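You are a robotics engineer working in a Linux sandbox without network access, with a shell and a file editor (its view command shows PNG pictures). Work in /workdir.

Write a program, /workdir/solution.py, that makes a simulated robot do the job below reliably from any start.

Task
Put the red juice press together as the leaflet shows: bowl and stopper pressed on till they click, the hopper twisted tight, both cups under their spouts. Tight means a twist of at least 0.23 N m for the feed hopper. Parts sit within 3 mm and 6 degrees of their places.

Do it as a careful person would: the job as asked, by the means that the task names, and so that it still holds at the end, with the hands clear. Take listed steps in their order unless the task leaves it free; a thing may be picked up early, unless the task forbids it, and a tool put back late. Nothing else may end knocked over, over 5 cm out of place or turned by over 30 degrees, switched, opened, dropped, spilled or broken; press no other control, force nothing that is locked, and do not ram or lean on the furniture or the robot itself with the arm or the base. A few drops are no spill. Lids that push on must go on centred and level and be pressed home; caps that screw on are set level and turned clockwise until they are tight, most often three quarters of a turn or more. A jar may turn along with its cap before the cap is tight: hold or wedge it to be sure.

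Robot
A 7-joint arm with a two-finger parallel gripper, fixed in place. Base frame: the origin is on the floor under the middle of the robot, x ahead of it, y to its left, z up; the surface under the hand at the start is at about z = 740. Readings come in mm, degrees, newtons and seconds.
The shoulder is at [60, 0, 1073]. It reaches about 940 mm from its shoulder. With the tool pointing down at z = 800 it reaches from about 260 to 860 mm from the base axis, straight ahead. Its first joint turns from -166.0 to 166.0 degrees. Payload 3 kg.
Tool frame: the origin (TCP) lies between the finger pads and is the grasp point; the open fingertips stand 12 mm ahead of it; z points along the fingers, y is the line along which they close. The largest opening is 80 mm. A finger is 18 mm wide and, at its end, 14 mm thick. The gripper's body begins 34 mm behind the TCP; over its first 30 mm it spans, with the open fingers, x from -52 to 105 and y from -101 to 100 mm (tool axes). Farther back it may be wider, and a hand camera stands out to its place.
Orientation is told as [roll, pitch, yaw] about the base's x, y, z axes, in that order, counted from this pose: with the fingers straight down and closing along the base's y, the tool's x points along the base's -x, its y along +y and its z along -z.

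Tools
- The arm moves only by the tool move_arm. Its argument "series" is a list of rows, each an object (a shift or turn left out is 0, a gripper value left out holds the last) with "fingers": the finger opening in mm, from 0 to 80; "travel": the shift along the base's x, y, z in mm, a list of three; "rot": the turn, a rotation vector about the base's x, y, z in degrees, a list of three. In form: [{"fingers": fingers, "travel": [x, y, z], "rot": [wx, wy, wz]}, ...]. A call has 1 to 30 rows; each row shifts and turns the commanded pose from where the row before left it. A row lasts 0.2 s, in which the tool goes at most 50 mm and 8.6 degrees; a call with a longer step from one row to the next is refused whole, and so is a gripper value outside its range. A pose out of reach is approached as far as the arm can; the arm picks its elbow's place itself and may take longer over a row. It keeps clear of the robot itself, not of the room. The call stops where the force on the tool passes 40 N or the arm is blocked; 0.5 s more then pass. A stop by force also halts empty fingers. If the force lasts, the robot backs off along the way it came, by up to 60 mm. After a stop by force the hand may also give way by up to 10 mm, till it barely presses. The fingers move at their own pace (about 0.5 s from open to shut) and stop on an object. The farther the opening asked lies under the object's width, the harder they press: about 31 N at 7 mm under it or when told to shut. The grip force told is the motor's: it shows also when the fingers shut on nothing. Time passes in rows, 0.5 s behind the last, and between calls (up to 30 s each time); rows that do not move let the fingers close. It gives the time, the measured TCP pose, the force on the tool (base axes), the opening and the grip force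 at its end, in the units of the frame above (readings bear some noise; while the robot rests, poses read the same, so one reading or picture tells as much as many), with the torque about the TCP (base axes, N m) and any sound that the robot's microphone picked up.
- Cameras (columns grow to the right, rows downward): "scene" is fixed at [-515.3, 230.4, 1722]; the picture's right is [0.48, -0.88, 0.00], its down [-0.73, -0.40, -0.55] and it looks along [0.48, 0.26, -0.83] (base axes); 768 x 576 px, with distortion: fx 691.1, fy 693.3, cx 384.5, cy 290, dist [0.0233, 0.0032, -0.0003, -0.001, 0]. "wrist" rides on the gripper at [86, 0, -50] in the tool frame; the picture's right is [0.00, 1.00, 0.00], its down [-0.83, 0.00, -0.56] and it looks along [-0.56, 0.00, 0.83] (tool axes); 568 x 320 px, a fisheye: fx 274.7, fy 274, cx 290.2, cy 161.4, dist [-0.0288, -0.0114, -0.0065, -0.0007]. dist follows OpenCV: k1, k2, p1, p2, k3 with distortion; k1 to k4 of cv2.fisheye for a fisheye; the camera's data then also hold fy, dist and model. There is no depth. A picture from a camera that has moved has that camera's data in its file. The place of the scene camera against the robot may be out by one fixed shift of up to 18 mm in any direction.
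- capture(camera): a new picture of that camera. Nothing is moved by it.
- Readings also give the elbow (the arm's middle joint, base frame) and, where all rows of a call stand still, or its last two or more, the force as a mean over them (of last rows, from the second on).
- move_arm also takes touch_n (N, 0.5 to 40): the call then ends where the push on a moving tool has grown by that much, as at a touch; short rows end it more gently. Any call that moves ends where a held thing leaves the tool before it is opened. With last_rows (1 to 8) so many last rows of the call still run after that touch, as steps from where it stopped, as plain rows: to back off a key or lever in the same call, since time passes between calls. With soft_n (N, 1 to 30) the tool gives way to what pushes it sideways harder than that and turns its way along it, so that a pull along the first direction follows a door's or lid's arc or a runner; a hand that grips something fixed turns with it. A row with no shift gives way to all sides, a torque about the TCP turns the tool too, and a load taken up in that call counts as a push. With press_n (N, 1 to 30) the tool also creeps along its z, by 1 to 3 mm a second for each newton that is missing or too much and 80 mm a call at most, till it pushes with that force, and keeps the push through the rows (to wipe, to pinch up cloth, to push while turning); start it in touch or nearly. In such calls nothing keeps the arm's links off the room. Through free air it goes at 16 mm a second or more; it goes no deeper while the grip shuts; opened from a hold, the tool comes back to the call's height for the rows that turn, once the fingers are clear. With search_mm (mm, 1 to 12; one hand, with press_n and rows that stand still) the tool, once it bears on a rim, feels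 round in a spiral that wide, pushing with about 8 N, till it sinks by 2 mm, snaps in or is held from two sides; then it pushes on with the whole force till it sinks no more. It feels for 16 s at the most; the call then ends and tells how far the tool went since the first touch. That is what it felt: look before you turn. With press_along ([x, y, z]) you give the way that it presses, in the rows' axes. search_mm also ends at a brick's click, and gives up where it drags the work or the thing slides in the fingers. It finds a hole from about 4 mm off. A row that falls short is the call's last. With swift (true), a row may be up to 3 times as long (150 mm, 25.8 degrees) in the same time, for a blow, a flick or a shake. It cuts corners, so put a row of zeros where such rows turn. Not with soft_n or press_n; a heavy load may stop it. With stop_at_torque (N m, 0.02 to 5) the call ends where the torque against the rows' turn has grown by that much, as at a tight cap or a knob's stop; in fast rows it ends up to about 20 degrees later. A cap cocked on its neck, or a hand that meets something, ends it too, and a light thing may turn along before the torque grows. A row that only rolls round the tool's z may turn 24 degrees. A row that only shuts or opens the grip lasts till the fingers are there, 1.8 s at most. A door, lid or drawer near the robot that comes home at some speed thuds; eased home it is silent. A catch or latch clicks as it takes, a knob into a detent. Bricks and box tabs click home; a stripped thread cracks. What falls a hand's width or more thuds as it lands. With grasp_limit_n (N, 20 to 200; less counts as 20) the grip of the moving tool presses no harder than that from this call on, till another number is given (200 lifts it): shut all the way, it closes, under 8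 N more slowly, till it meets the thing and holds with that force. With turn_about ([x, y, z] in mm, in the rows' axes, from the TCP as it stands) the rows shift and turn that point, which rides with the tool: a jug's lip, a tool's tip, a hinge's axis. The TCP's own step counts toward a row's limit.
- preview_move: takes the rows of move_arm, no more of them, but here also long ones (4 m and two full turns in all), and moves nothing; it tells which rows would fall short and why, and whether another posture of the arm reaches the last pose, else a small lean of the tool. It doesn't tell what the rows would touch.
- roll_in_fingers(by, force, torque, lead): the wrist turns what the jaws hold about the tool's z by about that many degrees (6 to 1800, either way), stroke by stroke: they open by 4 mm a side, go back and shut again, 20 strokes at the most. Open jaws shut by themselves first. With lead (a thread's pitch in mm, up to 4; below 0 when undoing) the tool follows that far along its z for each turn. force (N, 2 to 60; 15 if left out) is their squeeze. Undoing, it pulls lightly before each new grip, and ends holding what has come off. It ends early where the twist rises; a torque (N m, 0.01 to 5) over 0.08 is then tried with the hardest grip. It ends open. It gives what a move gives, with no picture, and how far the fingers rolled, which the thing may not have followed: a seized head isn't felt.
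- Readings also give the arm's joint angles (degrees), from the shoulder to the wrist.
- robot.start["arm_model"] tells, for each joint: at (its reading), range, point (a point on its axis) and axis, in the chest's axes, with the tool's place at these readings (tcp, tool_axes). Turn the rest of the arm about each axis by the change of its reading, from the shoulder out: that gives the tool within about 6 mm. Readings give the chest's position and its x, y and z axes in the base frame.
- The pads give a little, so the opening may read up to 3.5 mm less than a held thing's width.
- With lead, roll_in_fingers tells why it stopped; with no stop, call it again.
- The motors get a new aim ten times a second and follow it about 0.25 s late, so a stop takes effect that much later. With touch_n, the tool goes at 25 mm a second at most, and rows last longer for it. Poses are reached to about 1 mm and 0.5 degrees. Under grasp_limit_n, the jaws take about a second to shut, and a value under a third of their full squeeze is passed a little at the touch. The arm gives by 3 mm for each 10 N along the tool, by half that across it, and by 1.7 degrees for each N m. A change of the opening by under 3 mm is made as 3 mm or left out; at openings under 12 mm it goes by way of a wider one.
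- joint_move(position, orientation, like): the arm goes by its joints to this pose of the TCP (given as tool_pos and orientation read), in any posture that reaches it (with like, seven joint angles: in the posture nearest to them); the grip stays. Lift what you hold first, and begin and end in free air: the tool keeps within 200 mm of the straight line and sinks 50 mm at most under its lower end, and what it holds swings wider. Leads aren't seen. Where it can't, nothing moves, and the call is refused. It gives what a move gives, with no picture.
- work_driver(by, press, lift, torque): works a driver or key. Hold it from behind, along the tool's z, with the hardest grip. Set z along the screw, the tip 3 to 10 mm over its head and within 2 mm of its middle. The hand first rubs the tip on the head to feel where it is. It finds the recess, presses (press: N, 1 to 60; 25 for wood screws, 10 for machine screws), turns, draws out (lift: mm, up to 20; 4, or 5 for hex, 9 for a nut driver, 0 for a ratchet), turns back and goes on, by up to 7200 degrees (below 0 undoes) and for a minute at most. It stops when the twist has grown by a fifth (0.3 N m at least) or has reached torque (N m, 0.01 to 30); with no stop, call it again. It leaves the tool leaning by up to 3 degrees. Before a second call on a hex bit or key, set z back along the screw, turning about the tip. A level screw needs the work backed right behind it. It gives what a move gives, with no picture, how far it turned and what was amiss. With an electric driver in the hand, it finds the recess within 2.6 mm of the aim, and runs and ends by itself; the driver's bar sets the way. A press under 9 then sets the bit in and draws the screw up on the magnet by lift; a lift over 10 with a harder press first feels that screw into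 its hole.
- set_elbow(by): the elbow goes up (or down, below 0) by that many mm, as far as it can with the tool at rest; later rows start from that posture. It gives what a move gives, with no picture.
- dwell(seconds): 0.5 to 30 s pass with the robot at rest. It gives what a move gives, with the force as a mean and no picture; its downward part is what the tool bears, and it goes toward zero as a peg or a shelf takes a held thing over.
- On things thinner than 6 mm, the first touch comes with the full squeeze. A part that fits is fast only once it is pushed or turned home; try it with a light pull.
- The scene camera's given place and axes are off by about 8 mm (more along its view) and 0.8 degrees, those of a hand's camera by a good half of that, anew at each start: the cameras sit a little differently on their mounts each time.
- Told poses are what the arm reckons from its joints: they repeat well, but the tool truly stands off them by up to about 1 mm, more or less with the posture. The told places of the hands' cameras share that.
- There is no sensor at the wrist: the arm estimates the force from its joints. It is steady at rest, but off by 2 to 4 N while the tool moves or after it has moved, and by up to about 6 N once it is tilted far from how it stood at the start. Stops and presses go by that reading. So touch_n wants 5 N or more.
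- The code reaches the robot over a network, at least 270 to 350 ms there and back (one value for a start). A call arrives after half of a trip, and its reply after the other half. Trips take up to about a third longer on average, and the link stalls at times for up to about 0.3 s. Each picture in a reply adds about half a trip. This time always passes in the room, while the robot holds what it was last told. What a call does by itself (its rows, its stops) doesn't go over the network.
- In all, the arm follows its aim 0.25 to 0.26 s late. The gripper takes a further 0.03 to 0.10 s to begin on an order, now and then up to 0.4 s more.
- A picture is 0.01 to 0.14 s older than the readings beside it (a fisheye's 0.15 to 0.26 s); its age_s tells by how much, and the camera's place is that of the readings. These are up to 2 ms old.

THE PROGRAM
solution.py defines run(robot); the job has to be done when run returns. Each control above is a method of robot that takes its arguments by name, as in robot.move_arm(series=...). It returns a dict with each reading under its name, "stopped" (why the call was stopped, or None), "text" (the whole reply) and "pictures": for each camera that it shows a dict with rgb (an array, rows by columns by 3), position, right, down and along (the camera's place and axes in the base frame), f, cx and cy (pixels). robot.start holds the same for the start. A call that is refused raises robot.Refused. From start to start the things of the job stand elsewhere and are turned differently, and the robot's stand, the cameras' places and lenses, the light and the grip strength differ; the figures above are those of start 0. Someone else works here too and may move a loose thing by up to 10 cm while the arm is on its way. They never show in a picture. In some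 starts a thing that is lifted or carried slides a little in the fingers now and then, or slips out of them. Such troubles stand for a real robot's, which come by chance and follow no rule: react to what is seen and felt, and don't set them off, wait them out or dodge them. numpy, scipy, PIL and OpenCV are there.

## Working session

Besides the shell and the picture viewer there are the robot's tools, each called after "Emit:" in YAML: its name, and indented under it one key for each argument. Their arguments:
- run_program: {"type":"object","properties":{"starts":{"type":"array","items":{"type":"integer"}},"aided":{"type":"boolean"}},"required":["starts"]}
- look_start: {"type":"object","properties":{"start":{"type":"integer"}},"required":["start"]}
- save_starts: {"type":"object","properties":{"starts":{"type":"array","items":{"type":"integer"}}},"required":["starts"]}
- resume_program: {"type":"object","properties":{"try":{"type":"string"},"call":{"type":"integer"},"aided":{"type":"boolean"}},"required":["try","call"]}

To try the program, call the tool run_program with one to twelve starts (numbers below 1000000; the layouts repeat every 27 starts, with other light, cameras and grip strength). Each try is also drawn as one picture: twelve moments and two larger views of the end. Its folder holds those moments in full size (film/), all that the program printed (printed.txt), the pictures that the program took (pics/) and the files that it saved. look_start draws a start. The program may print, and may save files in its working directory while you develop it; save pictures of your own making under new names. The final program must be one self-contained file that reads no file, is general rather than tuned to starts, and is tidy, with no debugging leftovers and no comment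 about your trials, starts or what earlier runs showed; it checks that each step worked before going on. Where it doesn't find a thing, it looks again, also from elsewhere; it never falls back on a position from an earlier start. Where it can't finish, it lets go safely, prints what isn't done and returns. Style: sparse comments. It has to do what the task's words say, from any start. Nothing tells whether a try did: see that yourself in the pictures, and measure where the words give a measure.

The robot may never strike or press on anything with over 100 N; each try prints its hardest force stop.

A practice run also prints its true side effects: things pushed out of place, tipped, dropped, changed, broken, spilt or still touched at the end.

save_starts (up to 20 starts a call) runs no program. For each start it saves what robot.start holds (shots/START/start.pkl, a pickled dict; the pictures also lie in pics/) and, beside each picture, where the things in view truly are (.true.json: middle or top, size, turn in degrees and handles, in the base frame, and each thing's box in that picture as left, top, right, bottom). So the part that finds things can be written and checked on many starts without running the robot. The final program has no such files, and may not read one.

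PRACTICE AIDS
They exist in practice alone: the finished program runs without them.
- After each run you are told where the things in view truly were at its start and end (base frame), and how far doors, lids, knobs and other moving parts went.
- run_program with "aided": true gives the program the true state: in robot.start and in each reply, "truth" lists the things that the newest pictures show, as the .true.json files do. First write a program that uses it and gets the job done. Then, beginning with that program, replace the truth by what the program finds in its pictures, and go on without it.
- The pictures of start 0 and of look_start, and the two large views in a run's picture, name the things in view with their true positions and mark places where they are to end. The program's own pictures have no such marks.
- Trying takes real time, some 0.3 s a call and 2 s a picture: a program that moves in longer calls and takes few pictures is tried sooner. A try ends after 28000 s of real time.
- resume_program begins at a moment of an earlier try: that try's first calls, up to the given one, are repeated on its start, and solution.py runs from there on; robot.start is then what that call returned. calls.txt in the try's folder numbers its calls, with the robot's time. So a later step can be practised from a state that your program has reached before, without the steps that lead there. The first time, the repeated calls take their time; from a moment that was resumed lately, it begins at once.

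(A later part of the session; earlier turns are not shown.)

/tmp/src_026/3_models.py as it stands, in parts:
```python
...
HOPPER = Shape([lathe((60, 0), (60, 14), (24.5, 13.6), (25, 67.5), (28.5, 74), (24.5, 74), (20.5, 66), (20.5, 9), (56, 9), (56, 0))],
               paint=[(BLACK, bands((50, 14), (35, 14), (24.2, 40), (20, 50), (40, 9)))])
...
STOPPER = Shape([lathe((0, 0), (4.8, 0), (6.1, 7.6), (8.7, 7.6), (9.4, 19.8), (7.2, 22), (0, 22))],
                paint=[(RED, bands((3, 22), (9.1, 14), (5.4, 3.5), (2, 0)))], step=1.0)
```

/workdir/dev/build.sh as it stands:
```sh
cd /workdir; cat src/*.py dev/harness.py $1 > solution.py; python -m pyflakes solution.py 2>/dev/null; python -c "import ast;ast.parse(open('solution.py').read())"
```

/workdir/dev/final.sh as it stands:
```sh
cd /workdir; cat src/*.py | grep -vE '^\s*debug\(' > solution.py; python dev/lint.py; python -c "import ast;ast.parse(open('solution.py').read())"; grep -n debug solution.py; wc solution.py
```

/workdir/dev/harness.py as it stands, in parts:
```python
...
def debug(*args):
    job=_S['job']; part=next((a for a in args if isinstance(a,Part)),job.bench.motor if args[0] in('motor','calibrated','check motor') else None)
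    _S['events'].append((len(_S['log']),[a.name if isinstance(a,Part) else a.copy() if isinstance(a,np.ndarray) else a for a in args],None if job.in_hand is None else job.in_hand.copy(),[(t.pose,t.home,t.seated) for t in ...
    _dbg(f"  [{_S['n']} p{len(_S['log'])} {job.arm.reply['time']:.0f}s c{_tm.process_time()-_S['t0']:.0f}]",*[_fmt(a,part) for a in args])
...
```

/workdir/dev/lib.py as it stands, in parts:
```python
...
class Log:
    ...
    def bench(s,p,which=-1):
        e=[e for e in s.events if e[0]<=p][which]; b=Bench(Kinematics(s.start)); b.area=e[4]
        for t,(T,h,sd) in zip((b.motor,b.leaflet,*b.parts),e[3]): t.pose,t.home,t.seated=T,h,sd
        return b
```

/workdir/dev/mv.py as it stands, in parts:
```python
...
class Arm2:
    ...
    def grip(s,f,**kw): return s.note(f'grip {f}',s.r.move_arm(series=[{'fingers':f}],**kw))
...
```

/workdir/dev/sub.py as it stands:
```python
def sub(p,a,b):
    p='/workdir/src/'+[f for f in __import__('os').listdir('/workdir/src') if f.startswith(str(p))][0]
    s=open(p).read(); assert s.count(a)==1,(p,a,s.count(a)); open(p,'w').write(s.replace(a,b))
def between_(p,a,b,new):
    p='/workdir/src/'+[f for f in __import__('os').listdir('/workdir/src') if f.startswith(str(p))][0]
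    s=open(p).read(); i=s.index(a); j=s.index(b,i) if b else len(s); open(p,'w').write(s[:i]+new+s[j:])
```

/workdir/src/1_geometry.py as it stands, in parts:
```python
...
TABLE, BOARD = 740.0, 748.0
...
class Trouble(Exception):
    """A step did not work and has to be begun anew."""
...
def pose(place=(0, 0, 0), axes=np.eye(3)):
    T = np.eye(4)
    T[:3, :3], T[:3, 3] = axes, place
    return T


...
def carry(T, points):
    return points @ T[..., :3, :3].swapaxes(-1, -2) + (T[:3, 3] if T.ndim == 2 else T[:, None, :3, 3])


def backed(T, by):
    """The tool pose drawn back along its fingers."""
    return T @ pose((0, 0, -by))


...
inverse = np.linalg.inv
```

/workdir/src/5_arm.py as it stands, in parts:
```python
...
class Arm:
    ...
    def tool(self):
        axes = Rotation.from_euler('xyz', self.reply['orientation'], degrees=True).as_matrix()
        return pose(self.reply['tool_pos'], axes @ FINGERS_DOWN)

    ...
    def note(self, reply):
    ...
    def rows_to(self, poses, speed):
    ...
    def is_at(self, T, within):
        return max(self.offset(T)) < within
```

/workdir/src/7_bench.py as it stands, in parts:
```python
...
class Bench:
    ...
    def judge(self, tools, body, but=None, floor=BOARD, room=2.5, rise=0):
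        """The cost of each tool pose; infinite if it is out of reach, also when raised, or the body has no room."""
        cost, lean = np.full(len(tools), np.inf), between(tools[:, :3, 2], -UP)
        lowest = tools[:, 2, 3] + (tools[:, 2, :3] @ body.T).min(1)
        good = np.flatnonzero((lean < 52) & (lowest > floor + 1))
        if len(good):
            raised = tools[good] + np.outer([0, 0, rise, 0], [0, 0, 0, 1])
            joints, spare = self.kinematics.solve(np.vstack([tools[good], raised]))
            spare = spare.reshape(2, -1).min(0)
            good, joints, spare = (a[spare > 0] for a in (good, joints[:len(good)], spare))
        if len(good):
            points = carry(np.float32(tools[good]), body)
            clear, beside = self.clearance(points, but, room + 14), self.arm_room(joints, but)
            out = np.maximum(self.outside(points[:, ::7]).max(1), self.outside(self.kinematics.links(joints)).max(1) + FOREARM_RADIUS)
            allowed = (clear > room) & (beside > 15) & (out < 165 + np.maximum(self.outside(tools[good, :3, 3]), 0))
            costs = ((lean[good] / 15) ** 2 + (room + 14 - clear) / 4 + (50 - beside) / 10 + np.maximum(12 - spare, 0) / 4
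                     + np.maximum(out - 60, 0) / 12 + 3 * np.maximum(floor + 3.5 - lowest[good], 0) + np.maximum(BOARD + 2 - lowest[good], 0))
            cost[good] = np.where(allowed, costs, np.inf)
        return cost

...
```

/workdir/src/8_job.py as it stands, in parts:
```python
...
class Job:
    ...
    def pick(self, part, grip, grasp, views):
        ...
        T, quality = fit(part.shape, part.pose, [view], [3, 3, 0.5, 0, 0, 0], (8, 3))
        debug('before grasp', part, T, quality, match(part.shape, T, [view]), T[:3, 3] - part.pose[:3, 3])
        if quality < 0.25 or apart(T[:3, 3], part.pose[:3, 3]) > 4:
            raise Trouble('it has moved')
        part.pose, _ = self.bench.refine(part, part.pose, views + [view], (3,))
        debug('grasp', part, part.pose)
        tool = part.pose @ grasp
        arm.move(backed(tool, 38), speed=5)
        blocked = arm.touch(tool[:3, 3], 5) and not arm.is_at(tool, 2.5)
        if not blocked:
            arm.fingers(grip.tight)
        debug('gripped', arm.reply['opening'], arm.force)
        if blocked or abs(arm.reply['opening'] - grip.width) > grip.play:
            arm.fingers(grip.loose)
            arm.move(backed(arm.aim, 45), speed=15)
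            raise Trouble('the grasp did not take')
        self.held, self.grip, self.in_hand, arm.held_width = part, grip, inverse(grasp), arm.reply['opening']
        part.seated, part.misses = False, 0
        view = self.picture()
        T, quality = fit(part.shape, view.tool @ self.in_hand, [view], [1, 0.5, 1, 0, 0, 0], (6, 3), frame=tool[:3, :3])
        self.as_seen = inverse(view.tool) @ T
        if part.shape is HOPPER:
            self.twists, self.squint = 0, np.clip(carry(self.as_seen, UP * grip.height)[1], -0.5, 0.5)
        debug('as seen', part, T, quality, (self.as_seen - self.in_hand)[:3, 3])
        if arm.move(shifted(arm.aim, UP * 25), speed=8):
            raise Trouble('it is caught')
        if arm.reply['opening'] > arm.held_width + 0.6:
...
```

```bash
cd /workdir; grep -E "^(44[3-9]|45[0-1]|47[8-9]|48[0-5]) " runs/092_start341/trace.txt | sed -E 's/ce cup.*topper/ ST/' | cut -c1-230; grep -E "^  \[(44|48)[0-9] " runs/092_start341/debug.txt | cut -c1-200; grep -B3 -A3 "has moved" runs/092_start341/debug.txt | cut -c1-200
```

```text
443 move_arm {} [ 0.  0. 25.] t731.8 [669.3, -343.8, 892.9] [-0.1, -0.1, -91.6] F [-0.9, -0.1, 0.6] [0.23, 0.02, -0.2] o 37.6 J [-11, 40, -23, 90, 18, 54, 52]  ST [668.0, -377.0, 751.0] -163.0/180 
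444 move_arm {} [ 10.    9.4 -18.5] t737.6 [678.3, -334.7, 874.9] [0.5, 50.0, 75.6] F [3.6, 1.8, 1.3] [-0.07, 0.14, -0.39] o 37.6 J [-2, 45, -20, 91, -46, 54, -62]  ST [668.0, -377.0, 751.0] -163.0/180 
445 move_arm {'touch_n': 8} [  0.3   0.1 -90.2] t742.0 [678.9, -333.7, 785.3] [0.2, 49.9, 75.2] F [1.9, 1.4, 1.6] [0.13, 0.14, 0.02] o 37.6 J [-4, 55, -20, 87, -46, 50, -56]  ST [668.0, -377.0, 751.0] -163.0/180 
447 move_arm {} [-1.3 -6.3 -5. ] t743.8 [677.0, -340.0, 780.0] [0.3, 50.0, 75.2] F [1.8, 1.3, 2.0] [0.1, 0.26, -0.09] o 37.6 J [-4, 56, -20, 86, -47, 50, -56]  ST [668.0, -377.0, 751.0] -163.0/180 
448 move_arm {'touch_n': 6} [ -7.5 -28.1 -24.4] t746.5 [670.9, -366.0, 758.5] [0.2, 49.8, 75.3] F [1.9, 1.6, 2.8] [0.27, 0.15, -0.21] o 37.6 J [-6, 59, -20, 84, -47, 47, -57]  ST [668.0, -377.0, 751.0] -163.0/180 
449 move_arm {} [0 0 0] t747.5 [670.8, -366.0, 758.5] [0.2, 49.8, 75.3] F [1.4, 1.1, 2.4] [0.23, 0.17, -0.19] o 37.6 J [-6, 59, -20, 84, -47, 47, -57]  ST [668.0, -377.0, 751.0] -163.0/180 
450 move_arm {} [ 8.9 33.3 28.9] t748.9 [679.7, -332.6, 787.0] [0.1, 49.9, 75.0] F [1.5, 0.8, 0.7] [0.02, -0.02, -0.32] o 37.6 J [-3, 55, -20, 87, -46, 50, -56]  ST [668.0, -377.0, 751.0] -163.0/180 
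478 move_arm {} [25.3 36.1 -4.3] t789.4 [692.7, -340.5, 874.8] [0.0, 50.0, 54.4] F [2.6, 0.9, 0.5] [-0.05, 0.14, -0.25] o 37.6 J [-7, 57, -16, 67, -34, 78, -58]  ST [668.0, -377.0, 751.0] -163.0/180 
479 move_arm {'touch_n': 8} [  0.2  -0.4 -90. ] t793.8 [692.4, -340.8, 784.5] [0.1, 50.1, 54.1] F [2.5, 2.4, 1.7] [0.03, 0.04, -0.11] o 37.6 J [-8, 68, -16, 61, -33, 75, -55]  ST [668.0, -377.0, 751.0] -163.0/180 
481 move_arm {} [-2.7 -5.1 -4. ] t795.6 [690.2, -346.5, 780.2] [0.2, 50.1, 54.1] F [1.9, 1.9, 1.7] [0.02, 0.2, -0.02] o 37.6 J [-9, 68, -16, 61, -33, 74, -55]  ST [668.0, -377.0, 751.0] -163.0/180 
482 move_arm {'touch_n': 6} [-17.  -23.6 -24.4] t798.0 [675.4, -367.5, 758.0] [0.0, 49.5, 54.6] F [4.5, 5.3, 5.0] [0.15, 0.01, -0.09] o 37.6 J [-10, 68, -16, 64, -34, 70, -55]  ST [668.0, -377.0, 751.0] -163.0/180 
483 move_arm {} [0 0 0] t799.2 [675.0, -368.4, 757.9] [0.2, 49.3, 54.6] F [3.6, 5.7, 5.1] [0.14, -0.06, 0.05] o 16.5 J [-10, 68, -16, 64, -34, 70, -55]  ST [669.0, -377.0, 752.0] -158.0/179 
484 move_arm {} [0 0 0] t800.2 [675.1, -368.4, 757.9] [0.2, 49.3, 54.6] F [3.6, 5.7, 5.0] [0.13, -0.07, 0.06] o 16.5 J [-10, 68, -16, 64, -34, 70, -55]  ST [669.0, -377.0, 752.0] -158.0/179 
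  [440 p104 726s c66] locate stopper <[ 668.  -375.5  761.4] [-0. -0. -0.] err[-0.   1.5 -0.6] tilt 180/180> 0.77
  [440 p104 726s c68] plan 12.50 0.00 130.00 <[ 670.  -367.8  755.6] [ 75.  -48.3  13. ]> <[ 150.  -650.9  768. ] [ 30.   14.  -24.2]>
  [446 p105 742s c68] aim [-0.04  1.23  0.31] [-0.04  0.38  0.36]
  [446 p105 742s c68] before grasp stopper <[ 668.2 -376.1  761.4] [-0. -0.  0.] err[ 0.2  0.9 -0.6] tilt 180/180> 0.55 0.40 [ 0.2  -0.57 -0.01]
  [446 p105 742s c68] grasp stopper <[ 668.  -375.7  761.4] [-0. -0.  0.] err[ 0.   1.3 -0.6] tilt 180/180>
  [448 p105 746s c68] gripped 37.60 [1.9 1.6 2.8]
  [480 p113 794s c73] aim [-0.12  0.78 -0.53] [-0.36  0.22 -0.15]
  [480 p113 794s c73] before grasp stopper <[ 668.2 -376.1  761.7] [-0.  0.  0.] err[ 0.2  0.9 -0.3] tilt 180/180> 0.54 0.41 [-0.06 -0.36  0.08]
  [480 p113 794s c73] grasp stopper <[ 668.3 -375.9  761.7] [-0.  0.  0.] err[ 0.3  1.1 -0.3] tilt 180/180>
  [484 p113 800s c73] gripped 16.50 [3.6 5.7 5. ]
  [485 p114 800s c73] as seen stopper <[ 670.5 -373.9  763.1] [ 0.2  0.6 -0.3] err[1.6 3.2 0.1] tilt 179/179> 0.27 [-0.34  0.19 -0.02]
  [259 p63 423s c46] plan 66 0.00 0.00 <[ 264.4 -474.9  817.2] [14.9  0.   0. ]> <[ 457.3 -389.7  919.8] [136.3   0.    0. ]>
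  [263 p64 431s c46] aim [-0.17  0.6   0.12] [-0.01 -0.08 -0.14]
  [263 p64 431s c46] before grasp auger <[ 261.9 -477.4  747.1] [ 0.   0.  -1.7] err[59.9  8.6 -0.9] tilt 0/0> 0.05 0.01 [-2.49 -2.44 -0.07]
auger: it has moved
    ELBOW [-91.9, 27.9, 27.6, 108.4, -14.1, 61.5, -170.7] 266
  [273 p67 447s c49] locate auger <[ 202.4 -485.6  747.3] [ 0.  -0.   5.3] err[ 0.4  0.4 -0.7] tilt 0/0> 0.37
  [282 p70 460s c51] locate auger <[ 202.8 -485.5  747.1] [ 0.  -0.  15.7] err[ 0.8  0.5 -0.9] tilt 0/0> 0.38
```

```bash
cd /workdir; python3 - <<'E'
exec(open('/workdir/dev/sub.py').read())
sub(8,"and not arm.is_at(tool, 2.5)","and not arm.is_at(tool, 4.5)")
sub(8,"""        self.held, self.grip, self.in_hand, arm.held_width = part, grip, inverse(grasp), arm.reply['opening']
        part.seated, part.misses = False, 0
""","""        self.held, self.grip, arm.held_width = part, grip, arm.reply['opening']
        self.in_hand = inverse(pose(arm.aim[:3, 3], tool[:3, :3])) @ part.pose
        part.seated, part.misses = False, 0
""")
sub(7,"""            costs = ((lean[good] / 15) ** 2 + (room + 14 - clear) / 4 + (50 - beside) / 10 + np.maximum(12 - spare, 0) / 4
                     + np.maximum(out - 60, 0) / 12 + 3 * np.maximum(floor + 3.5 - lowest[good], 0) + np.maximum(BOARD + 2 - lowest[good], 0))
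""","""            low = 3 * np.maximum(floor + 3.5 - lowest[good], 0) + np.maximum(BOARD + 2 - lowest[good], 0)
            costs = ((lean[good] / 15) ** 2 + (room + 14 - clear) / 4 + (50 - beside) / 10 + np.maximum(12 - spare, 0) / 4
                     + np.maximum(out - 60, 0) / 12 + low)
""")
E
cat dev/lint.py; sh dev/final.sh; cat dev/slips.py | head -30; cat dev/slips2.py | head -30
```

```text
import ast,re,collections
s=open('/workdir/solution.py').read(); t=ast.parse(s)
words=collections.Counter(re.findall(r'[A-Za-z_]\w*',s))
for n in ast.walk(t):
    if isinstance(n,(ast.FunctionDef,ast.ClassDef)) and words[n.name]<2 and n.name!='run': print('unused def',n.name)
    if isinstance(n,ast.FunctionDef):
        st={x.id for x in ast.walk(n) if isinstance(x,ast.Name) and isinstance(x.ctx,ast.Store)}|{a.arg for a in n.args.args}
        ld={x.id for x in ast.walk(n) if isinstance(x,ast.Name) and isinstance(x.ctx,ast.Load)}
        for v in st-ld-{'_','self'}: print('unused local',n.name,v)
    if isinstance(n,ast.Attribute) and isinstance(n.ctx,ast.Store) and words[n.attr]<2: print('unused attr',n.attr)
for n in t.body:
    if isinstance(n,(ast.Import,ast.ImportFrom)):
        for a in n.names:
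            if words[a.asname or a.name]<2: print('unused import',a.name)
    if isinstance(n,ast.Assign):
        for x in ast.walk(n):
            if isinstance(x,ast.Name) and isinstance(x.ctx,ast.Store) and words[x.id]<2: print('unused global',x.id)
print('long lines',sum(len(l)>140 for l in s.splitlines()))
long lines 0
 1714 10674 89600 solution.py
import glob,re
for f in sorted(glob.glob('runs/0[4-9]*/debug.txt')):
    L=open(f).read().split('\n'); d=f[:-10]
    try: T={int(l.split()[0]):l for l in open(d+'/trace.txt') if l.split()[0].isdigit()}
    except: continue
    last=None
    for i,l in enumerate(L):
        if ' gripped ' in l: last=int(l.split('[')[1].split()[0])
        if 'SLIDE' in l:
            m=re.match(r'\s*SLIDE (\D+) (\d+) \[(.*?)\] tilt (\d+) z (\S+)',l); n=int(m[2])
            out=any('left the tool' in x or 'slipped' in x for x in L[i+1:i+4])
            g=lambda k:(re.search(r' t([\d.]+) (\[.*?\])',T[k]) if k in T else None)
            a,b=g(last),g(n)
            if a and b:
                pa,pb=eval(a[2]),eval(b[2])
                print(d[5:],m[1],'OUT' if out else 'slide','dt %.1f'%(float(b[1])-float(a[1])),'dz %.0f'%(pb[2]-pa[2]),'dxy %.0f'%((pb[0]-pa[0])**2+(pb[1]-pa[1])**2)**.5,'tilt',m[4],'z',m[5], '' if out else m[3])
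import glob,re
for f in sorted(glob.glob('runs/06[2-9]*/debug.txt')+glob.glob('runs/0[7-9]*/debug.txt')):
    L=open(f).read().split('\n'); d=f[:-10]
    try: T={int(l.split()[0]):l for l in open(d+'/trace.txt') if l.split()[0].isdigit()}
    except: continue
    for i,l in enumerate(L):
        if ' as seen ' in l:
            n=int(l.split('[')[1].split()[0]); name=l.split('as seen ')[1].split(' <')[0]
            rest=L[i+1:]; j=next((k for k,x in enumerate(rest) if ' inspect ' in x or 'slipped' in x or 'slides' in x or ' locate ' in x),None)
            if j is None: continue
            end=rest[j]; out='slipped' in end or 'slides' in end
            o=[]; 
            for k in range(n-1,n+9):
                if k in T:
                    o.append(float(re.search(r' o ([\d.]+)',T[k])[1]))
                    if 'touch_n' in T[k] or abs(o[-1]-o[0])>5: break
            sl=[x.strip()[:60] for x in rest[:j] if 'SLIDE' in x]
            if out or sl or max(abs(x-o[0]) for x in o)>0.25: print(d[5:],name,o,'OUT' if 'slipped' in end else 'REGRIP' if out else '',sl if not out else '')
```

```bash
cd /workdir; python3 - <<'E'
exec(open('/workdir/dev/sub.py').read())
sub(8,"""        self.held, self.grip, arm.held_width = part, grip, arm.reply['opening']
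        self.in_hand = inverse(pose(arm.aim[:3, 3], tool[:3, :3])) @ part.pose
""","""        shortfall = (tool - arm.aim)[:3, 3] @ tool[:3, 2]
        self.held, self.grip, self.in_hand, arm.held_width = part, grip, inverse(backed(grasp, shortfall)), arm.reply['opening']
""")
E
cat > dev/drops.py <<'E'
_follow=Job.follow; _dropped=set()
def _follow2(self,way,goal):
    part=self.held
    rng=np.random.default_rng(int(abs(self.arm.aim[0,3])*100))
    if part and not self.grip.inner and part.name not in _dropped and part.shape is not HOPPER and rng.uniform()<0.5:
        _dropped.add(part.name); arm=self.arm
        rows=arm.rows_to(way,25); rows=[dict(r) for r in rows[:int(rng.integers(4,10))]]
        rows[-2]['fingers']=min(80.,arm.reply['opening']+10)
        debug('DROP',part)
        arm.held_width=None; arm.note(self.robot.move_arm(series=rows)); arm.aim=arm.tool
        raise Trouble('it slipped out of the fingers (test)')
    _follow(self,way,goal)
Job.follow=_follow2
E
sh dev/build.sh dev/drops.py
```

```text
(no output)
```

Emit:
run_program:
  starts: [0,4,5,7,8,11,13,24]
  aided: true

```text
start 0: the program ran to its end; ended at 1119 s after 628 calls; force stops 0; side effects: none; picture: runs/093_start0/film.png
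truly, at the start (base frame, mm): juicer motor middle [65.0, 488.0, 804.0], turned 0.0 degrees; juice cup middle [-143.0, 318.0, 784.0], turned -90.0 degrees; pulp cup middle [472.0, 318.0, 784.0], turned 161.0 degrees; wiper cage middle [-259.0, 378.0, 782.0], turned 67.0 degrees; strainer basket middle [460.0, 453.0, 785.0], turned -175.0 degrees; auger middle [308.0, 397.0, 784.0], turned 94.0 degrees; pusher middle [273.0, 516.0, 788.0], turned -91.0 degrees; juicing bowl middle [-344.0, 583.0, 789.0], turned 87.0 degrees; feed hopper middle [457.0, 620.0, 785.0], turned -53.0 degrees; spout stopper middle [-109.0, 535.0, 759.0], turned 116.0 degrees; white draining board middle [374.0, 447.0, 744.0], turned -2.0 degrees
truly, at the end (base frame, mm): juicer motor middle [65.0, 488.0, 804.0], turned 0.0 degrees; juice cup middle [-3.0, 432.0, 788.0], turned 92.0 degrees; pulp cup middle [133.0, 434.0, 788.0], turned -91.0 degrees; pusher middle [65.0, 515.0, 968.0], turned 174.0 degrees; juicing bowl middle [65.0, 504.0, 879.0], turned 1.0 degrees; feed hopper middle [65.0, 515.0, 949.0], turned -80.0 degrees; spout stopper middle [14.0, 453.0, 868.0], turned -141.0 degrees
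pulp cup: it slipped out of the fingers (test)
auger: it slipped out of the fingers (test)
pusher: it slipped out of the fingers (test)
stopper: it slipped out of the fingers (test)
The juice press is assembled.

start 4: the program ran to its end; ended at 864 s after 513 calls; force stops 0; side effects: none; picture: runs/093_start4/film.png
truly, at the start (base frame, mm): juicer motor middle [534.0, -401.0, 804.0], turned -135.0 degrees; juice cup middle [571.0, -117.0, 784.0], turned 64.0 degrees; pulp cup middle [170.0, -447.0, 784.0], turned -1.0 degrees; wiper cage middle [728.0, 3.0, 782.0], turned -120.0 degrees; strainer basket middle [203.0, -554.0, 785.0], turned -138.0 degrees; auger middle [315.0, -519.0, 784.0], turned -29.0 degrees; pusher middle [444.0, -566.0, 788.0], turned 139.0 degrees; juicing bowl middle [796.0, -211.0, 789.0], turned 73.0 degrees; feed hopper middle [353.0, -743.0, 784.0], turned 128.0 degrees; spout stopper middle [687.0, -148.0, 759.0], turned 128.0 degrees; white draining board middle [292.0, -556.0, 744.0], turned -138.0 degrees
truly, at the end (base frame, mm): juicer motor middle [534.0, -401.0, 804.0], turned -135.0 degrees; juice cup middle [543.0, -315.0, 788.0], turned -64.0 degrees; pulp cup middle [447.0, -410.0, 788.0], turned -9.0 degrees; pusher middle [552.0, -420.0, 968.0], turned 56.0 degrees; juicing bowl middle [544.0, -412.0, 879.0], turned -135.0 degrees; feed hopper middle [553.0, -420.0, 949.0], turned 132.0 degrees; spout stopper middle [546.0, -341.0, 868.0], turned -125.0 degrees
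juice cup: it slipped out of the fingers (test)
pulp cup: it slipped out of the fingers (test)
The juice press is assembled.

start 5: the program ran to its end; ended at 1172 s after 682 calls; force stops 0; side effects: none; picture: runs/093_start5/film.png
truly, at the start (base frame, mm): juicer motor middle [599.0, 181.0, 804.0], turned -87.0 degrees; juice cup middle [455.0, 479.0, 784.0], turned 156.0 degrees; pulp cup middle [377.0, -17.0, 781.0], turned -140.0 degrees; wiper cage middle [513.0, 588.0, 782.0], turned -90.0 degrees; strainer basket middle [528.0, -198.0, 785.0], turned -82.0 degrees; auger middle [558.0, -51.0, 784.0], turned 104.0 degrees; pusher middle [657.0, -35.0, 788.0], turned -82.0 degrees; juicing bowl middle [654.0, 420.0, 789.0], turned 108.0 degrees; feed hopper middle [658.0, -214.0, 785.0], turned 0.0 degrees; spout stopper middle [523.0, 466.0, 759.0], turned -170.0 degrees; white draining board middle [578.0, -126.0, 744.0], turned -82.0 degrees
truly, at the end (base frame, mm): juicer motor middle [599.0, 182.0, 804.0], turned -87.0 degrees; juice cup middle [541.0, 247.0, 788.0], turned -101.0 degrees; pulp cup middle [549.0, 110.0, 788.0], turned -107.0 degrees; pusher middle [627.0, 184.0, 968.0], turned -104.0 degrees; juicing bowl middle [615.0, 182.0, 879.0], turned -87.0 degrees; feed hopper middle [626.0, 183.0, 949.0], turned 142.0 degrees; spout stopper middle [562.0, 231.0, 868.0], turned -119.0 degrees; juicer leaflet middle [891.0, 387.0, 873.0], turned -96.0 degrees
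pulp cup: it slipped out of the fingers (test)
stopper: it slipped out of the fingers (test)
stopper: it has moved
The juice press is assembled.

start 7: the program ran to its end; ended at 1215 s after 648 calls; force stops 0; side effects: none; picture: runs/093_start7/film.png
truly, at the start (base frame, mm): juicer motor middle [35.0, 555.0, 804.0], turned -7.0 degrees; juice cup middle [-264.0, 353.0, 784.0], turned -86.0 degrees; pulp cup middle [371.0, 363.0, 784.0], turned -33.0 degrees; wiper cage middle [-380.0, 421.0, 782.0], turned 57.0 degrees; strainer basket middle [506.0, 457.0, 782.0], turned -2.0 degrees; auger middle [380.0, 446.0, 784.0], turned -94.0 degrees; pusher middle [253.0, 572.0, 788.0], turned -80.0 degrees; juicing bowl middle [-344.0, 628.0, 789.0], turned 19.0 degrees; feed hopper middle [473.0, 630.0, 785.0], turned 119.0 degrees; spout stopper middle [-178.0, 457.0, 759.0], turned -66.0 degrees; white draining board middle [345.0, 527.0, 744.0], turned -1.0 degrees
truly, at the end (base frame, mm): juicer motor middle [64.0, 474.0, 804.0], turned -6.0 degrees; juice cup middle [-10.0, 426.0, 788.0], turned 90.0 degrees; pulp cup middle [126.0, 412.0, 788.0], turned -46.0 degrees; pusher middle [67.0, 500.0, 968.0], turned -166.0 degrees; juicing bowl middle [65.0, 489.0, 879.0], turned -6.0 degrees; feed hopper middle [67.0, 501.0, 949.0], turned 125.0 degrees; spout stopper middle [9.0, 445.0, 868.0], turned 22.0 degrees
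juice cup: it slipped out of the fingers (test)
pulp cup: it slipped out of the fingers (test)
pusher: it slipped out of the fingers (test)
The juice press is assembled.

start 8: the program ran to its end; ended at 1031 s after 590 calls; force stops 0; side effects: none; picture: runs/093_start8/film.png
truly, at the start (base frame, mm): juicer motor middle [465.0, 550.0, 804.0], turned 50.0 degrees; juice cup middle [81.0, 583.0, 781.0], turned -29.0 degrees; pulp cup middle [384.0, 284.0, 780.0], turned 52.0 degrees; wiper cage middle [48.0, 764.0, 782.0], turned 159.0 degrees; strainer basket middle [672.0, 217.0, 785.0], turned -135.0 degrees; auger middle [555.0, 361.0, 784.0], turned 172.0 degrees; pusher middle [638.0, 414.0, 788.0], turned -46.0 degrees; juicing bowl middle [303.0, 779.0, 789.0], turned -156.0 degrees; feed hopper middle [763.0, 356.0, 785.0], turned 91.0 degrees; spout stopper middle [214.0, 609.0, 759.0], turned 55.0 degrees
truly, at the end (base frame, mm): juicer motor middle [465.0, 550.0, 804.0], turned 50.0 degrees; juice cup middle [464.0, 462.0, 788.0], turned 39.0 degrees; pulp cup middle [552.0, 567.0, 788.0], turned 17.0 degrees; pusher middle [445.0, 567.0, 968.0], turned 173.0 degrees; juicing bowl middle [453.0, 560.0, 879.0], turned 50.0 degrees; feed hopper middle [444.0, 567.0, 949.0], turned 168.0 degrees; spout stopper middle [458.0, 488.0, 868.0], turned 8.0 degrees
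juice cup: it slipped out of the fingers (test)
auger: it slipped out of the fingers (test)
pusher: it slipped out of the fingers (test)
The juice press is assembled.

start 11: the program ran to its end; ended at 1164 s after 705 calls; force stops 0; side effects: none; picture: runs/093_start11/film.png
truly, at the start (base frame, mm): juicer motor middle [248.0, 583.0, 804.0], turned 40.0 degrees; juice cup middle [-74.0, 665.0, 784.0], turned -1.0 degrees; pulp cup middle [286.0, 262.0, 782.0], turned -101.0 degrees; wiper cage middle [-75.0, 824.0, 782.0], turned -55.0 degrees; strainer basket middle [523.0, 216.0, 785.0], turned -49.0 degrees; auger middle [359.0, 350.0, 784.0], turned 98.0 degrees; pusher middle [451.0, 500.0, 788.0], turned -101.0 degrees; juicing bowl middle [69.0, 850.0, 789.0], turned -55.0 degrees; feed hopper middle [595.0, 353.0, 785.0], turned 162.0 degrees; spout stopper middle [-16.0, 731.0, 759.0], turned 94.0 degrees; white draining board middle [460.0, 344.0, 744.0], turned -46.0 degrees
truly, at the end (base frame, mm): juicer motor middle [248.0, 583.0, 804.0], turned 40.0 degrees; juice cup middle [231.0, 497.0, 788.0], turned -36.0 degrees; pulp cup middle [335.0, 585.0, 788.0], turned 148.0 degrees; pusher middle [231.0, 604.0, 968.0], turned -39.0 degrees; juicing bowl middle [238.0, 595.0, 879.0], turned 40.0 degrees; feed hopper middle [231.0, 604.0, 949.0], turned -41.0 degrees; spout stopper middle [231.0, 524.0, 868.0], turned 33.0 degrees
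juice cup: it has moved
juice cup: it slipped out of the fingers (test)
auger: it slipped out of the fingers
auger: it slipped out of the fingers (test)
pusher: it slipped out of the fingers (test)
The juice press is assembled.

start 13: the program ran to its end; ended at 1025 s after 617 calls; force stops 0; side effects: none; picture: runs/093_start13/film.png
truly, at the start (base frame, mm): juicer motor middle [453.0, 539.0, 804.0], turned -48.0 degrees; juice cup middle [182.0, 551.0, 784.0], turned 142.0 degrees; pulp cup middle [434.0, 262.0, 784.0], turned -171.0 degrees; wiper cage middle [96.0, 756.0, 782.0], turned -107.0 degrees; strainer basket middle [585.0, 219.0, 785.0], turned 95.0 degrees; auger middle [555.0, 343.0, 784.0], turned -45.0 degrees; pusher middle [638.0, 403.0, 788.0], turned -109.0 degrees; juicing bowl middle [313.0, 799.0, 789.0], turned -126.0 degrees; feed hopper middle [802.0, 314.0, 783.0], turned -103.0 degrees; spout stopper middle [371.0, 698.0, 759.0], turned -147.0 degrees; white draining board middle [622.0, 304.0, 744.0], turned -45.0 degrees
truly, at the end (base frame, mm): juicer motor middle [453.0, 539.0, 804.0], turned -48.0 degrees; juice cup middle [365.0, 552.0, 788.0], turned -140.0 degrees; pulp cup middle [458.0, 453.0, 788.0], turned 70.0 degrees; pusher middle [472.0, 557.0, 968.0], turned 58.0 degrees; juicing bowl middle [464.0, 550.0, 879.0], turned -48.0 degrees; feed hopper middle [473.0, 558.0, 949.0], turned -112.0 degrees; spout stopper middle [393.0, 554.0, 868.0], turned -87.0 degrees
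juice cup: it slipped out of the fingers (test)
pusher: it slipped out of the fingers (test)
stopper: it slipped out of the fingers (test)
The juice press is assembled.

start 24: the program ran to its end; ended at 1112 s after 667 calls; force stops 0; side effects: none; picture: runs/093_start24/film.png
truly, at the start (base frame, mm): juicer motor middle [394.0, 565.0, 804.0], turned -46.0 degrees; juice cup middle [143.0, 571.0, 784.0], turned 35.0 degrees; pulp cup middle [564.0, 215.0, 784.0], turned -105.0 degrees; wiper cage middle [67.0, 745.0, 782.0], turned 100.0 degrees; strainer basket middle [636.0, 294.0, 785.0], turned 48.0 degrees; auger middle [539.0, 363.0, 784.0], turned 63.0 degrees; pusher middle [583.0, 490.0, 788.0], turned -2.0 degrees; juicing bowl middle [231.0, 854.0, 789.0], turned -66.0 degrees; feed hopper middle [736.0, 404.0, 785.0], turned -121.0 degrees; spout stopper middle [297.0, 704.0, 751.0], turned 30.0 degrees
truly, at the end (base frame, mm): juicer motor middle [394.0, 565.0, 804.0], turned -46.0 degrees; juice cup middle [308.0, 576.0, 788.0], turned -135.0 degrees; pulp cup middle [402.0, 478.0, 788.0], turned 125.0 degrees; pusher middle [414.0, 585.0, 968.0], turned 23.0 degrees; juicing bowl middle [405.0, 576.0, 879.0], turned -44.0 degrees; feed hopper middle [413.0, 584.0, 949.0], turned -36.0 degrees; spout stopper middle [334.0, 576.0, 868.0], turned 145.0 degrees
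pulp cup: it has moved
auger: it slipped out of the fingers (test)
The juice press is assembled.
```

```bash
cd /workdir; cat > dev/drops.py <<'E'
_follow=Job.follow; _dropped=set()
def _follow2(self,way,goal):
    part=self.held
    rng=np.random.default_rng(int(abs(self.arm.aim[0,3])*100))
    if part and not self.grip.inner and part.name not in _dropped and rng.uniform()<(0.8 if part.shape is STOPPER else 0.4):
        _dropped.add(part.name); arm=self.arm
        rows=arm.rows_to(way,25); rows=[dict(r) for r in rows[:min(30,int(rng.integers(6,max(7,len(rows)*0.85))))]]
        rows[-2]['fingers']=min(80.,arm.reply['opening']+10)
        arm.held_width=None; arm.note(self.robot.move_arm(series=rows)); arm.aim=arm.tool
        debug('DROP',part,arm.tool,carry(inverse(self.bench.motor.pose),arm.tool[:3,3]))
        raise Trouble('it slipped out of the fingers (test)')
    _follow(self,way,goal)
Job.follow=_follow2
E
sh dev/build.sh dev/drops.py
```

```text
(no output)
```

Emit:
run_program:
  starts: [1,6,9,12,15,18,20,25]
  aided: true

```text
start 1: the program ran to its end; ended at 4147 s after 2328 calls; force stops 0; side effects: none; picture: runs/094_start1/film.png
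truly, at the start (base frame, mm): juicer motor middle [453.0, 462.0, 804.0], turned 135.0 degrees; juice cup middle [84.0, 489.0, 784.0], turned 140.0 degrees; pulp cup middle [442.0, 181.0, 784.0], turned -48.0 degrees; wiper cage middle [47.0, 610.0, 782.0], turned 60.0 degrees; strainer basket middle [566.0, 90.0, 785.0], turned -142.0 degrees; auger middle [533.0, 269.0, 784.0], turned 160.0 degrees; pusher middle [614.0, 352.0, 788.0], turned 162.0 degrees; juicing bowl middle [204.0, 729.0, 789.0], turned 61.0 degrees; feed hopper middle [759.0, 192.0, 784.0], turned 99.0 degrees; spout stopper middle [363.0, 592.0, 751.0], turned -51.0 degrees
truly, at the end (base frame, mm): juicer motor middle [453.0, 462.0, 804.0], turned 135.0 degrees; juice cup middle [540.0, 454.0, 788.0], turned 45.0 degrees; pulp cup middle [443.0, 549.0, 788.0], turned -10.0 degrees; wiper cage middle [435.0, 442.0, 877.0], turned 140.0 degrees; strainer basket middle [434.0, 443.0, 880.0], turned 176.0 degrees; auger middle [434.0, 443.0, 887.0], turned -55.0 degrees; pusher middle [605.0, 343.0, 788.0], turned 143.0 degrees; juicing bowl middle [443.0, 451.0, 879.0], turned 135.0 degrees; feed hopper middle [603.0, 349.0, 838.0], turned -153.0 degrees; spout stopper middle [363.0, 592.0, 751.0], turned -51.0 degrees
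juice cup: it slipped out of the fingers (test)
hopper: it slipped out of the fingers (test)
hopper: it was not found
hopper: it was not found
hopper: it was not found
hopper: it was not found
hopper: it was not found
hopper: it was not found
hopper: it was not found
hopper: it was not found
hopper: it was not found
hopper: it was not found
hopper: it was not found
hopper: it was not found
hopper: it was not found
hopper: it was not found
hopper: it was not found
Not done: hopper, pusher, stopper

start 6: the program ran to its end; ended at 969 s after 575 calls; force stops 0; side effects: none; picture: runs/094_start6/film.png
truly, at the start (base frame, mm): juicer motor middle [393.0, 493.0, 804.0], turned -45.0 degrees; juice cup middle [98.0, 555.0, 784.0], turned 27.0 degrees; pulp cup middle [460.0, 216.0, 784.0], turned -38.0 degrees; wiper cage middle [14.0, 720.0, 782.0], turned -1.0 degrees; strainer basket middle [648.0, 224.0, 785.0], turned -157.0 degrees; auger middle [479.0, 322.0, 784.0], turned 116.0 degrees; pusher middle [582.0, 369.0, 788.0], turned 47.0 degrees; juicing bowl middle [202.0, 795.0, 789.0], turned 103.0 degrees; feed hopper middle [811.0, 299.0, 783.0], turned -87.0 degrees; spout stopper middle [210.0, 531.0, 759.0], turned 88.0 degrees; teal draining board middle [165.0, 672.0, 744.0], turned -48.0 degrees
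truly, at the end (base frame, mm): juicer motor middle [393.0, 493.0, 804.0], turned -45.0 degrees; juice cup middle [306.0, 502.0, 788.0], turned 177.0 degrees; pulp cup middle [403.0, 407.0, 788.0], turned -151.0 degrees; pusher middle [413.0, 513.0, 968.0], turned 4.0 degrees; juicing bowl middle [404.0, 504.0, 879.0], turned -45.0 degrees; feed hopper middle [412.0, 513.0, 949.0], turned 129.0 degrees; spout stopper middle [333.0, 505.0, 868.0], turned 89.0 degrees
auger: it slipped out of the fingers (test)
hopper: it slipped out of the fingers (test)
pusher: it slipped out of the fingers (test)
The juice press is assembled.

start 9: the program ran to its end; ended at 1831 s after 1055 calls; force stops 0; side effects: none; picture: runs/094_start9/film.png
truly, at the start (base frame, mm): juicer motor middle [359.0, 587.0, 804.0], turned -40.0 degrees; juice cup middle [30.0, 595.0, 784.0], turned 111.0 degrees; pulp cup middle [347.0, 361.0, 784.0], turned -25.0 degrees; wiper cage middle [16.0, 756.0, 782.0], turned 83.0 degrees; strainer basket middle [538.0, 188.0, 785.0], turned 6.0 degrees; auger middle [448.0, 407.0, 784.0], turned -152.0 degrees; pusher middle [522.0, 468.0, 788.0], turned -3.0 degrees; juicing bowl middle [174.0, 844.0, 789.0], turned -66.0 degrees; feed hopper middle [718.0, 425.0, 783.0], turned 49.0 degrees; spout stopper middle [194.0, 693.0, 759.0], turned -81.0 degrees; white draining board middle [538.0, 343.0, 744.0], turned -53.0 degrees
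truly, at the end (base frame, mm): juicer motor middle [359.0, 587.0, 804.0], turned -40.0 degrees; juice cup middle [271.0, 589.0, 788.0], turned -39.0 degrees; pulp cup middle [376.0, 501.0, 788.0], turned -161.0 degrees; pusher middle [377.0, 608.0, 968.0], turned -8.0 degrees; juicing bowl middle [369.0, 599.0, 879.0], turned -40.0 degrees; feed hopper middle [376.0, 608.0, 949.0], turned 138.0 degrees; spout stopper middle [298.0, 593.0, 868.0], turned 176.0 degrees; juicer leaflet middle [423.0, 937.0, 873.0], turned -37.0 degrees
pulp cup: it slipped out of the fingers (test)
pulp cup: it slipped out of the fingers
auger: it slipped out of the fingers (test)
auger: it slipped out of the fingers
pusher: it slipped out of the fingers (test)
stopper: it slipped out of the fingers (test)
stopper: it slipped out of the fingers
stopper: it slipped out of the fingers
stopper: it slipped out of the fingers
The juice press is assembled.

start 12: the program ran to its end; ended at 1190 s after 680 calls; force stops 0; side effects: none; picture: runs/094_start12/film.png
truly, at the start (base frame, mm): juicer motor middle [537.0, 553.0, 804.0], turned -43.0 degrees; juice cup middle [222.0, 543.0, 784.0], turned 143.0 degrees; pulp cup middle [597.0, 259.0, 784.0], turned -140.0 degrees; wiper cage middle [189.0, 718.0, 782.0], turned -45.0 degrees; strainer basket middle [699.0, 164.0, 785.0], turned -140.0 degrees; auger middle [589.0, 376.0, 784.0], turned -133.0 degrees; pusher middle [674.0, 450.0, 788.0], turned 137.0 degrees; juicing bowl middle [333.0, 809.0, 789.0], turned -6.0 degrees; feed hopper middle [830.0, 368.0, 785.0], turned 163.0 degrees; spout stopper middle [75.0, 788.0, 751.0], turned -6.0 degrees; white draining board middle [692.0, 304.0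, 744.0], turned -46.0 degrees
truly, at the end (base frame, mm): juicer motor middle [537.0, 553.0, 804.0], turned -43.0 degrees; juice cup middle [450.0, 560.0, 788.0], turned -122.0 degrees; pulp cup middle [549.0, 467.0, 788.0], turned 132.0 degrees; pusher middle [555.0, 573.0, 968.0], turned 79.0 degrees; juicing bowl middle [547.0, 564.0, 879.0], turned -43.0 degrees; feed hopper middle [555.0, 573.0, 949.0], turned 145.0 degrees; spout stopper middle [476.0, 563.0, 868.0], turned -152.0 degrees
juice cup: it slipped out of the fingers (test)
pulp cup: it slipped out of the fingers (test)
auger: it slipped out of the fingers (test)
stopper: it slipped out of the fingers (test)
The juice press is assembled.

start 15: the program ran to its end; ended at 643 s after 333 calls; force stops 0; side effects: none; picture: runs/094_start15/film.png
truly, at the start (base frame, mm): juicer motor middle [320.0, 550.0, 804.0], turned -46.0 degrees; juice cup middle [-18.0, 649.0, 784.0], turned 39.0 degrees; pulp cup middle [535.0, 461.0, 784.0], turned 44.0 degrees; wiper cage middle [-65.0, 778.0, 782.0], turned -125.0 degrees; strainer basket middle [540.0, 133.0, 782.0], turned -139.0 degrees; auger middle [477.0, 228.0, 784.0], turned -13.0 degrees; pusher middle [491.0, 398.0, 788.0], turned 39.0 degrees; juicing bowl middle [182.0, 772.0, 789.0], turned 17.0 degrees; feed hopper middle [615.0, 259.0, 785.0], turned 43.0 degrees; spout stopper middle [40.0, 612.0, 759.0], turned -28.0 degrees; white draining board middle [481.0, 304.0, 744.0], turned -45.0 degrees
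truly, at the end (base frame, mm): juicer motor middle [320.0, 550.0, 804.0], turned -46.0 degrees; juice cup middle [133.0, 600.0, 767.0], turned -61.0 degrees; pulp cup middle [535.0, 461.0, 784.0], turned 44.0 degrees; wiper cage middle [-65.0, 778.0, 782.0], turned -125.0 degrees; strainer basket middle [540.0, 133.0, 782.0], turned -139.0 degrees; auger middle [477.0, 228.0, 784.0], turned -13.0 degrees; pusher middle [491.0, 398.0, 788.0], turned 39.0 degrees; juicing bowl middle [182.0, 772.0, 789.0], turned 17.0 degrees; feed hopper middle [615.0, 259.0, 785.0], turned 43.0 degrees; spout stopper middle [40.0, 612.0, 759.0], turned -28.0 degrees
juice cup: it slipped out of the fingers (test)
juice cup: it has moved
juice cup: it has moved
juice cup: it has moved
juice cup: it has moved
juice cup: it has moved
juice cup: it has moved
juice cup: it has moved
juice cup: it has moved
juice cup: it has moved
juice cup: it has moved
juice cup: it has moved
juice cup: it has moved
juice cup: it has moved
juice cup: it has moved
Not done: juice cup, pulp cup, bowl, wiper cage, strainer, auger, hopper, pusher, stopper

start 18: the program ran to its end; ended at 1160 s after 654 calls; force stops 0; side effects: none; picture: runs/094_start18/film.png
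truly, at the start (base frame, mm): juicer motor middle [404.0, 503.0, 804.0], turned 24.0 degrees; juice cup middle [58.0, 626.0, 784.0], turned 69.0 degrees; pulp cup middle [538.0, 160.0, 782.0], turned 78.0 degrees; wiper cage middle [64.0, 784.0, 782.0], turned 150.0 degrees; strainer basket middle [684.0, 277.0, 785.0], turned 169.0 degrees; auger middle [610.0, 361.0, 784.0], turned -131.0 degrees; pusher middle [669.0, 434.0, 788.0], turned -101.0 degrees; juicing bowl middle [286.0, 769.0, 789.0], turned 147.0 degrees; feed hopper middle [818.0, 349.0, 785.0], turned -50.0 degrees; spout stopper middle [157.0, 737.0, 759.0], turned -97.0 degrees; white draining board middle [671.0, 286.0, 744.0], turned -44.0 degrees
truly, at the end (base frame, mm): juicer motor middle [404.0, 503.0, 804.0], turned 24.0 degrees; juice cup middle [364.0, 425.0, 788.0], turned 59.0 degrees; pulp cup middle [488.0, 481.0, 788.0], turned 29.0 degrees; pusher middle [393.0, 527.0, 968.0], turned -140.0 degrees; juicing bowl middle [398.0, 517.0, 879.0], turned 24.0 degrees; feed hopper middle [393.0, 527.0, 949.0], turned 69.0 degrees; spout stopper middle [372.0, 450.0, 868.0], turned -127.0 degrees
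juice cup: it slipped out of the fingers (test)
juice cup: it has moved
pulp cup: it slipped out of the fingers (test)
stopper: it slipped out of the fingers (test)
The juice press is assembled.

start 20: the program ran to its end; ended at 975 s after 576 calls; force stops 0; side effects: none; picture: runs/094_start20/film.png
truly, at the start (base frame, mm): juicer motor middle [404.0, 505.0, 804.0], turned -40.0 degrees; juice cup middle [25.0, 590.0, 784.0], turned -123.0 degrees; pulp cup middle [362.0, 209.0, 784.0], turned -99.0 degrees; wiper cage middle [-39.0, 697.0, 780.0], turned -26.0 degrees; strainer basket middle [583.0, 79.0, 785.0], turned 19.0 degrees; auger middle [446.0, 281.0, 784.0], turned 100.0 degrees; pusher middle [551.0, 417.0, 788.0], turned 133.0 degrees; juicing bowl middle [212.0, 712.0, 789.0], turned 61.0 degrees; feed hopper middle [712.0, 205.0, 785.0], turned -121.0 degrees; spout stopper middle [156.0, 612.0, 759.0], turned 47.0 degrees; white draining board middle [552.0, 233.0, 744.0], turned -43.0 degrees
truly, at the end (base frame, mm): juicer motor middle [404.0, 505.0, 804.0], turned -40.0 degrees; juice cup middle [317.0, 507.0, 788.0], turned 24.0 degrees; pulp cup middle [421.0, 420.0, 788.0], turned -167.0 degrees; pusher middle [422.0, 526.0, 968.0], turned -56.0 degrees; juicing bowl middle [414.0, 517.0, 879.0], turned -40.0 degrees; feed hopper middle [422.0, 526.0, 949.0], turned 157.0 degrees; spout stopper middle [343.0, 511.0, 868.0], turned -105.0 degrees
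juice cup: it has moved
pusher: it slipped out of the fingers (test)
stopper: it slipped out of the fingers (test)
The juice press is assembled.

start 25: the program ran to its end; ended at 1068 s after 611 calls; force stops 0; side effects: none; picture: runs/094_start25/film.png
truly, at the start (base frame, mm): juicer motor middle [472.0, 501.0, 804.0], turned 145.0 degrees; juice cup middle [36.0, 599.0, 784.0], turned -85.0 degrees; pulp cup middle [426.0, 232.0, 782.0], turned 140.0 degrees; wiper cage middle [197.0, 814.0, 782.0], turned -30.0 degrees; strainer basket middle [652.0, 183.0, 785.0], turned 61.0 degrees; auger middle [714.0, 63.0, 780.0], turned -165.0 degrees; pusher middle [644.0, 361.0, 788.0], turned -72.0 degrees; juicing bowl middle [320.0, 698.0, 789.0], turned 151.0 degrees; feed hopper middle [814.0, 268.0, 784.0], turned -160.0 degrees; spout stopper middle [210.0, 554.0, 759.0], turned 48.0 degrees
truly, at the end (base frame, mm): juicer motor middle [472.0, 501.0, 804.0], turned 145.0 degrees; juice cup middle [560.0, 508.0, 788.0], turned -62.0 degrees; pulp cup middle [448.0, 585.0, 788.0], turned 94.0 degrees; pusher middle [456.0, 479.0, 968.0], turned 8.0 degrees; juicing bowl middle [464.0, 488.0, 879.0], turned 145.0 degrees; feed hopper middle [457.0, 479.0, 949.0], turned -40.0 degrees; spout stopper middle [534.0, 500.0, 868.0], turned 92.0 degrees
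bowl: it has moved
auger: it slipped out of the fingers (test)
pusher: it slipped out of the fingers (test)
The juice press is assembled.
```

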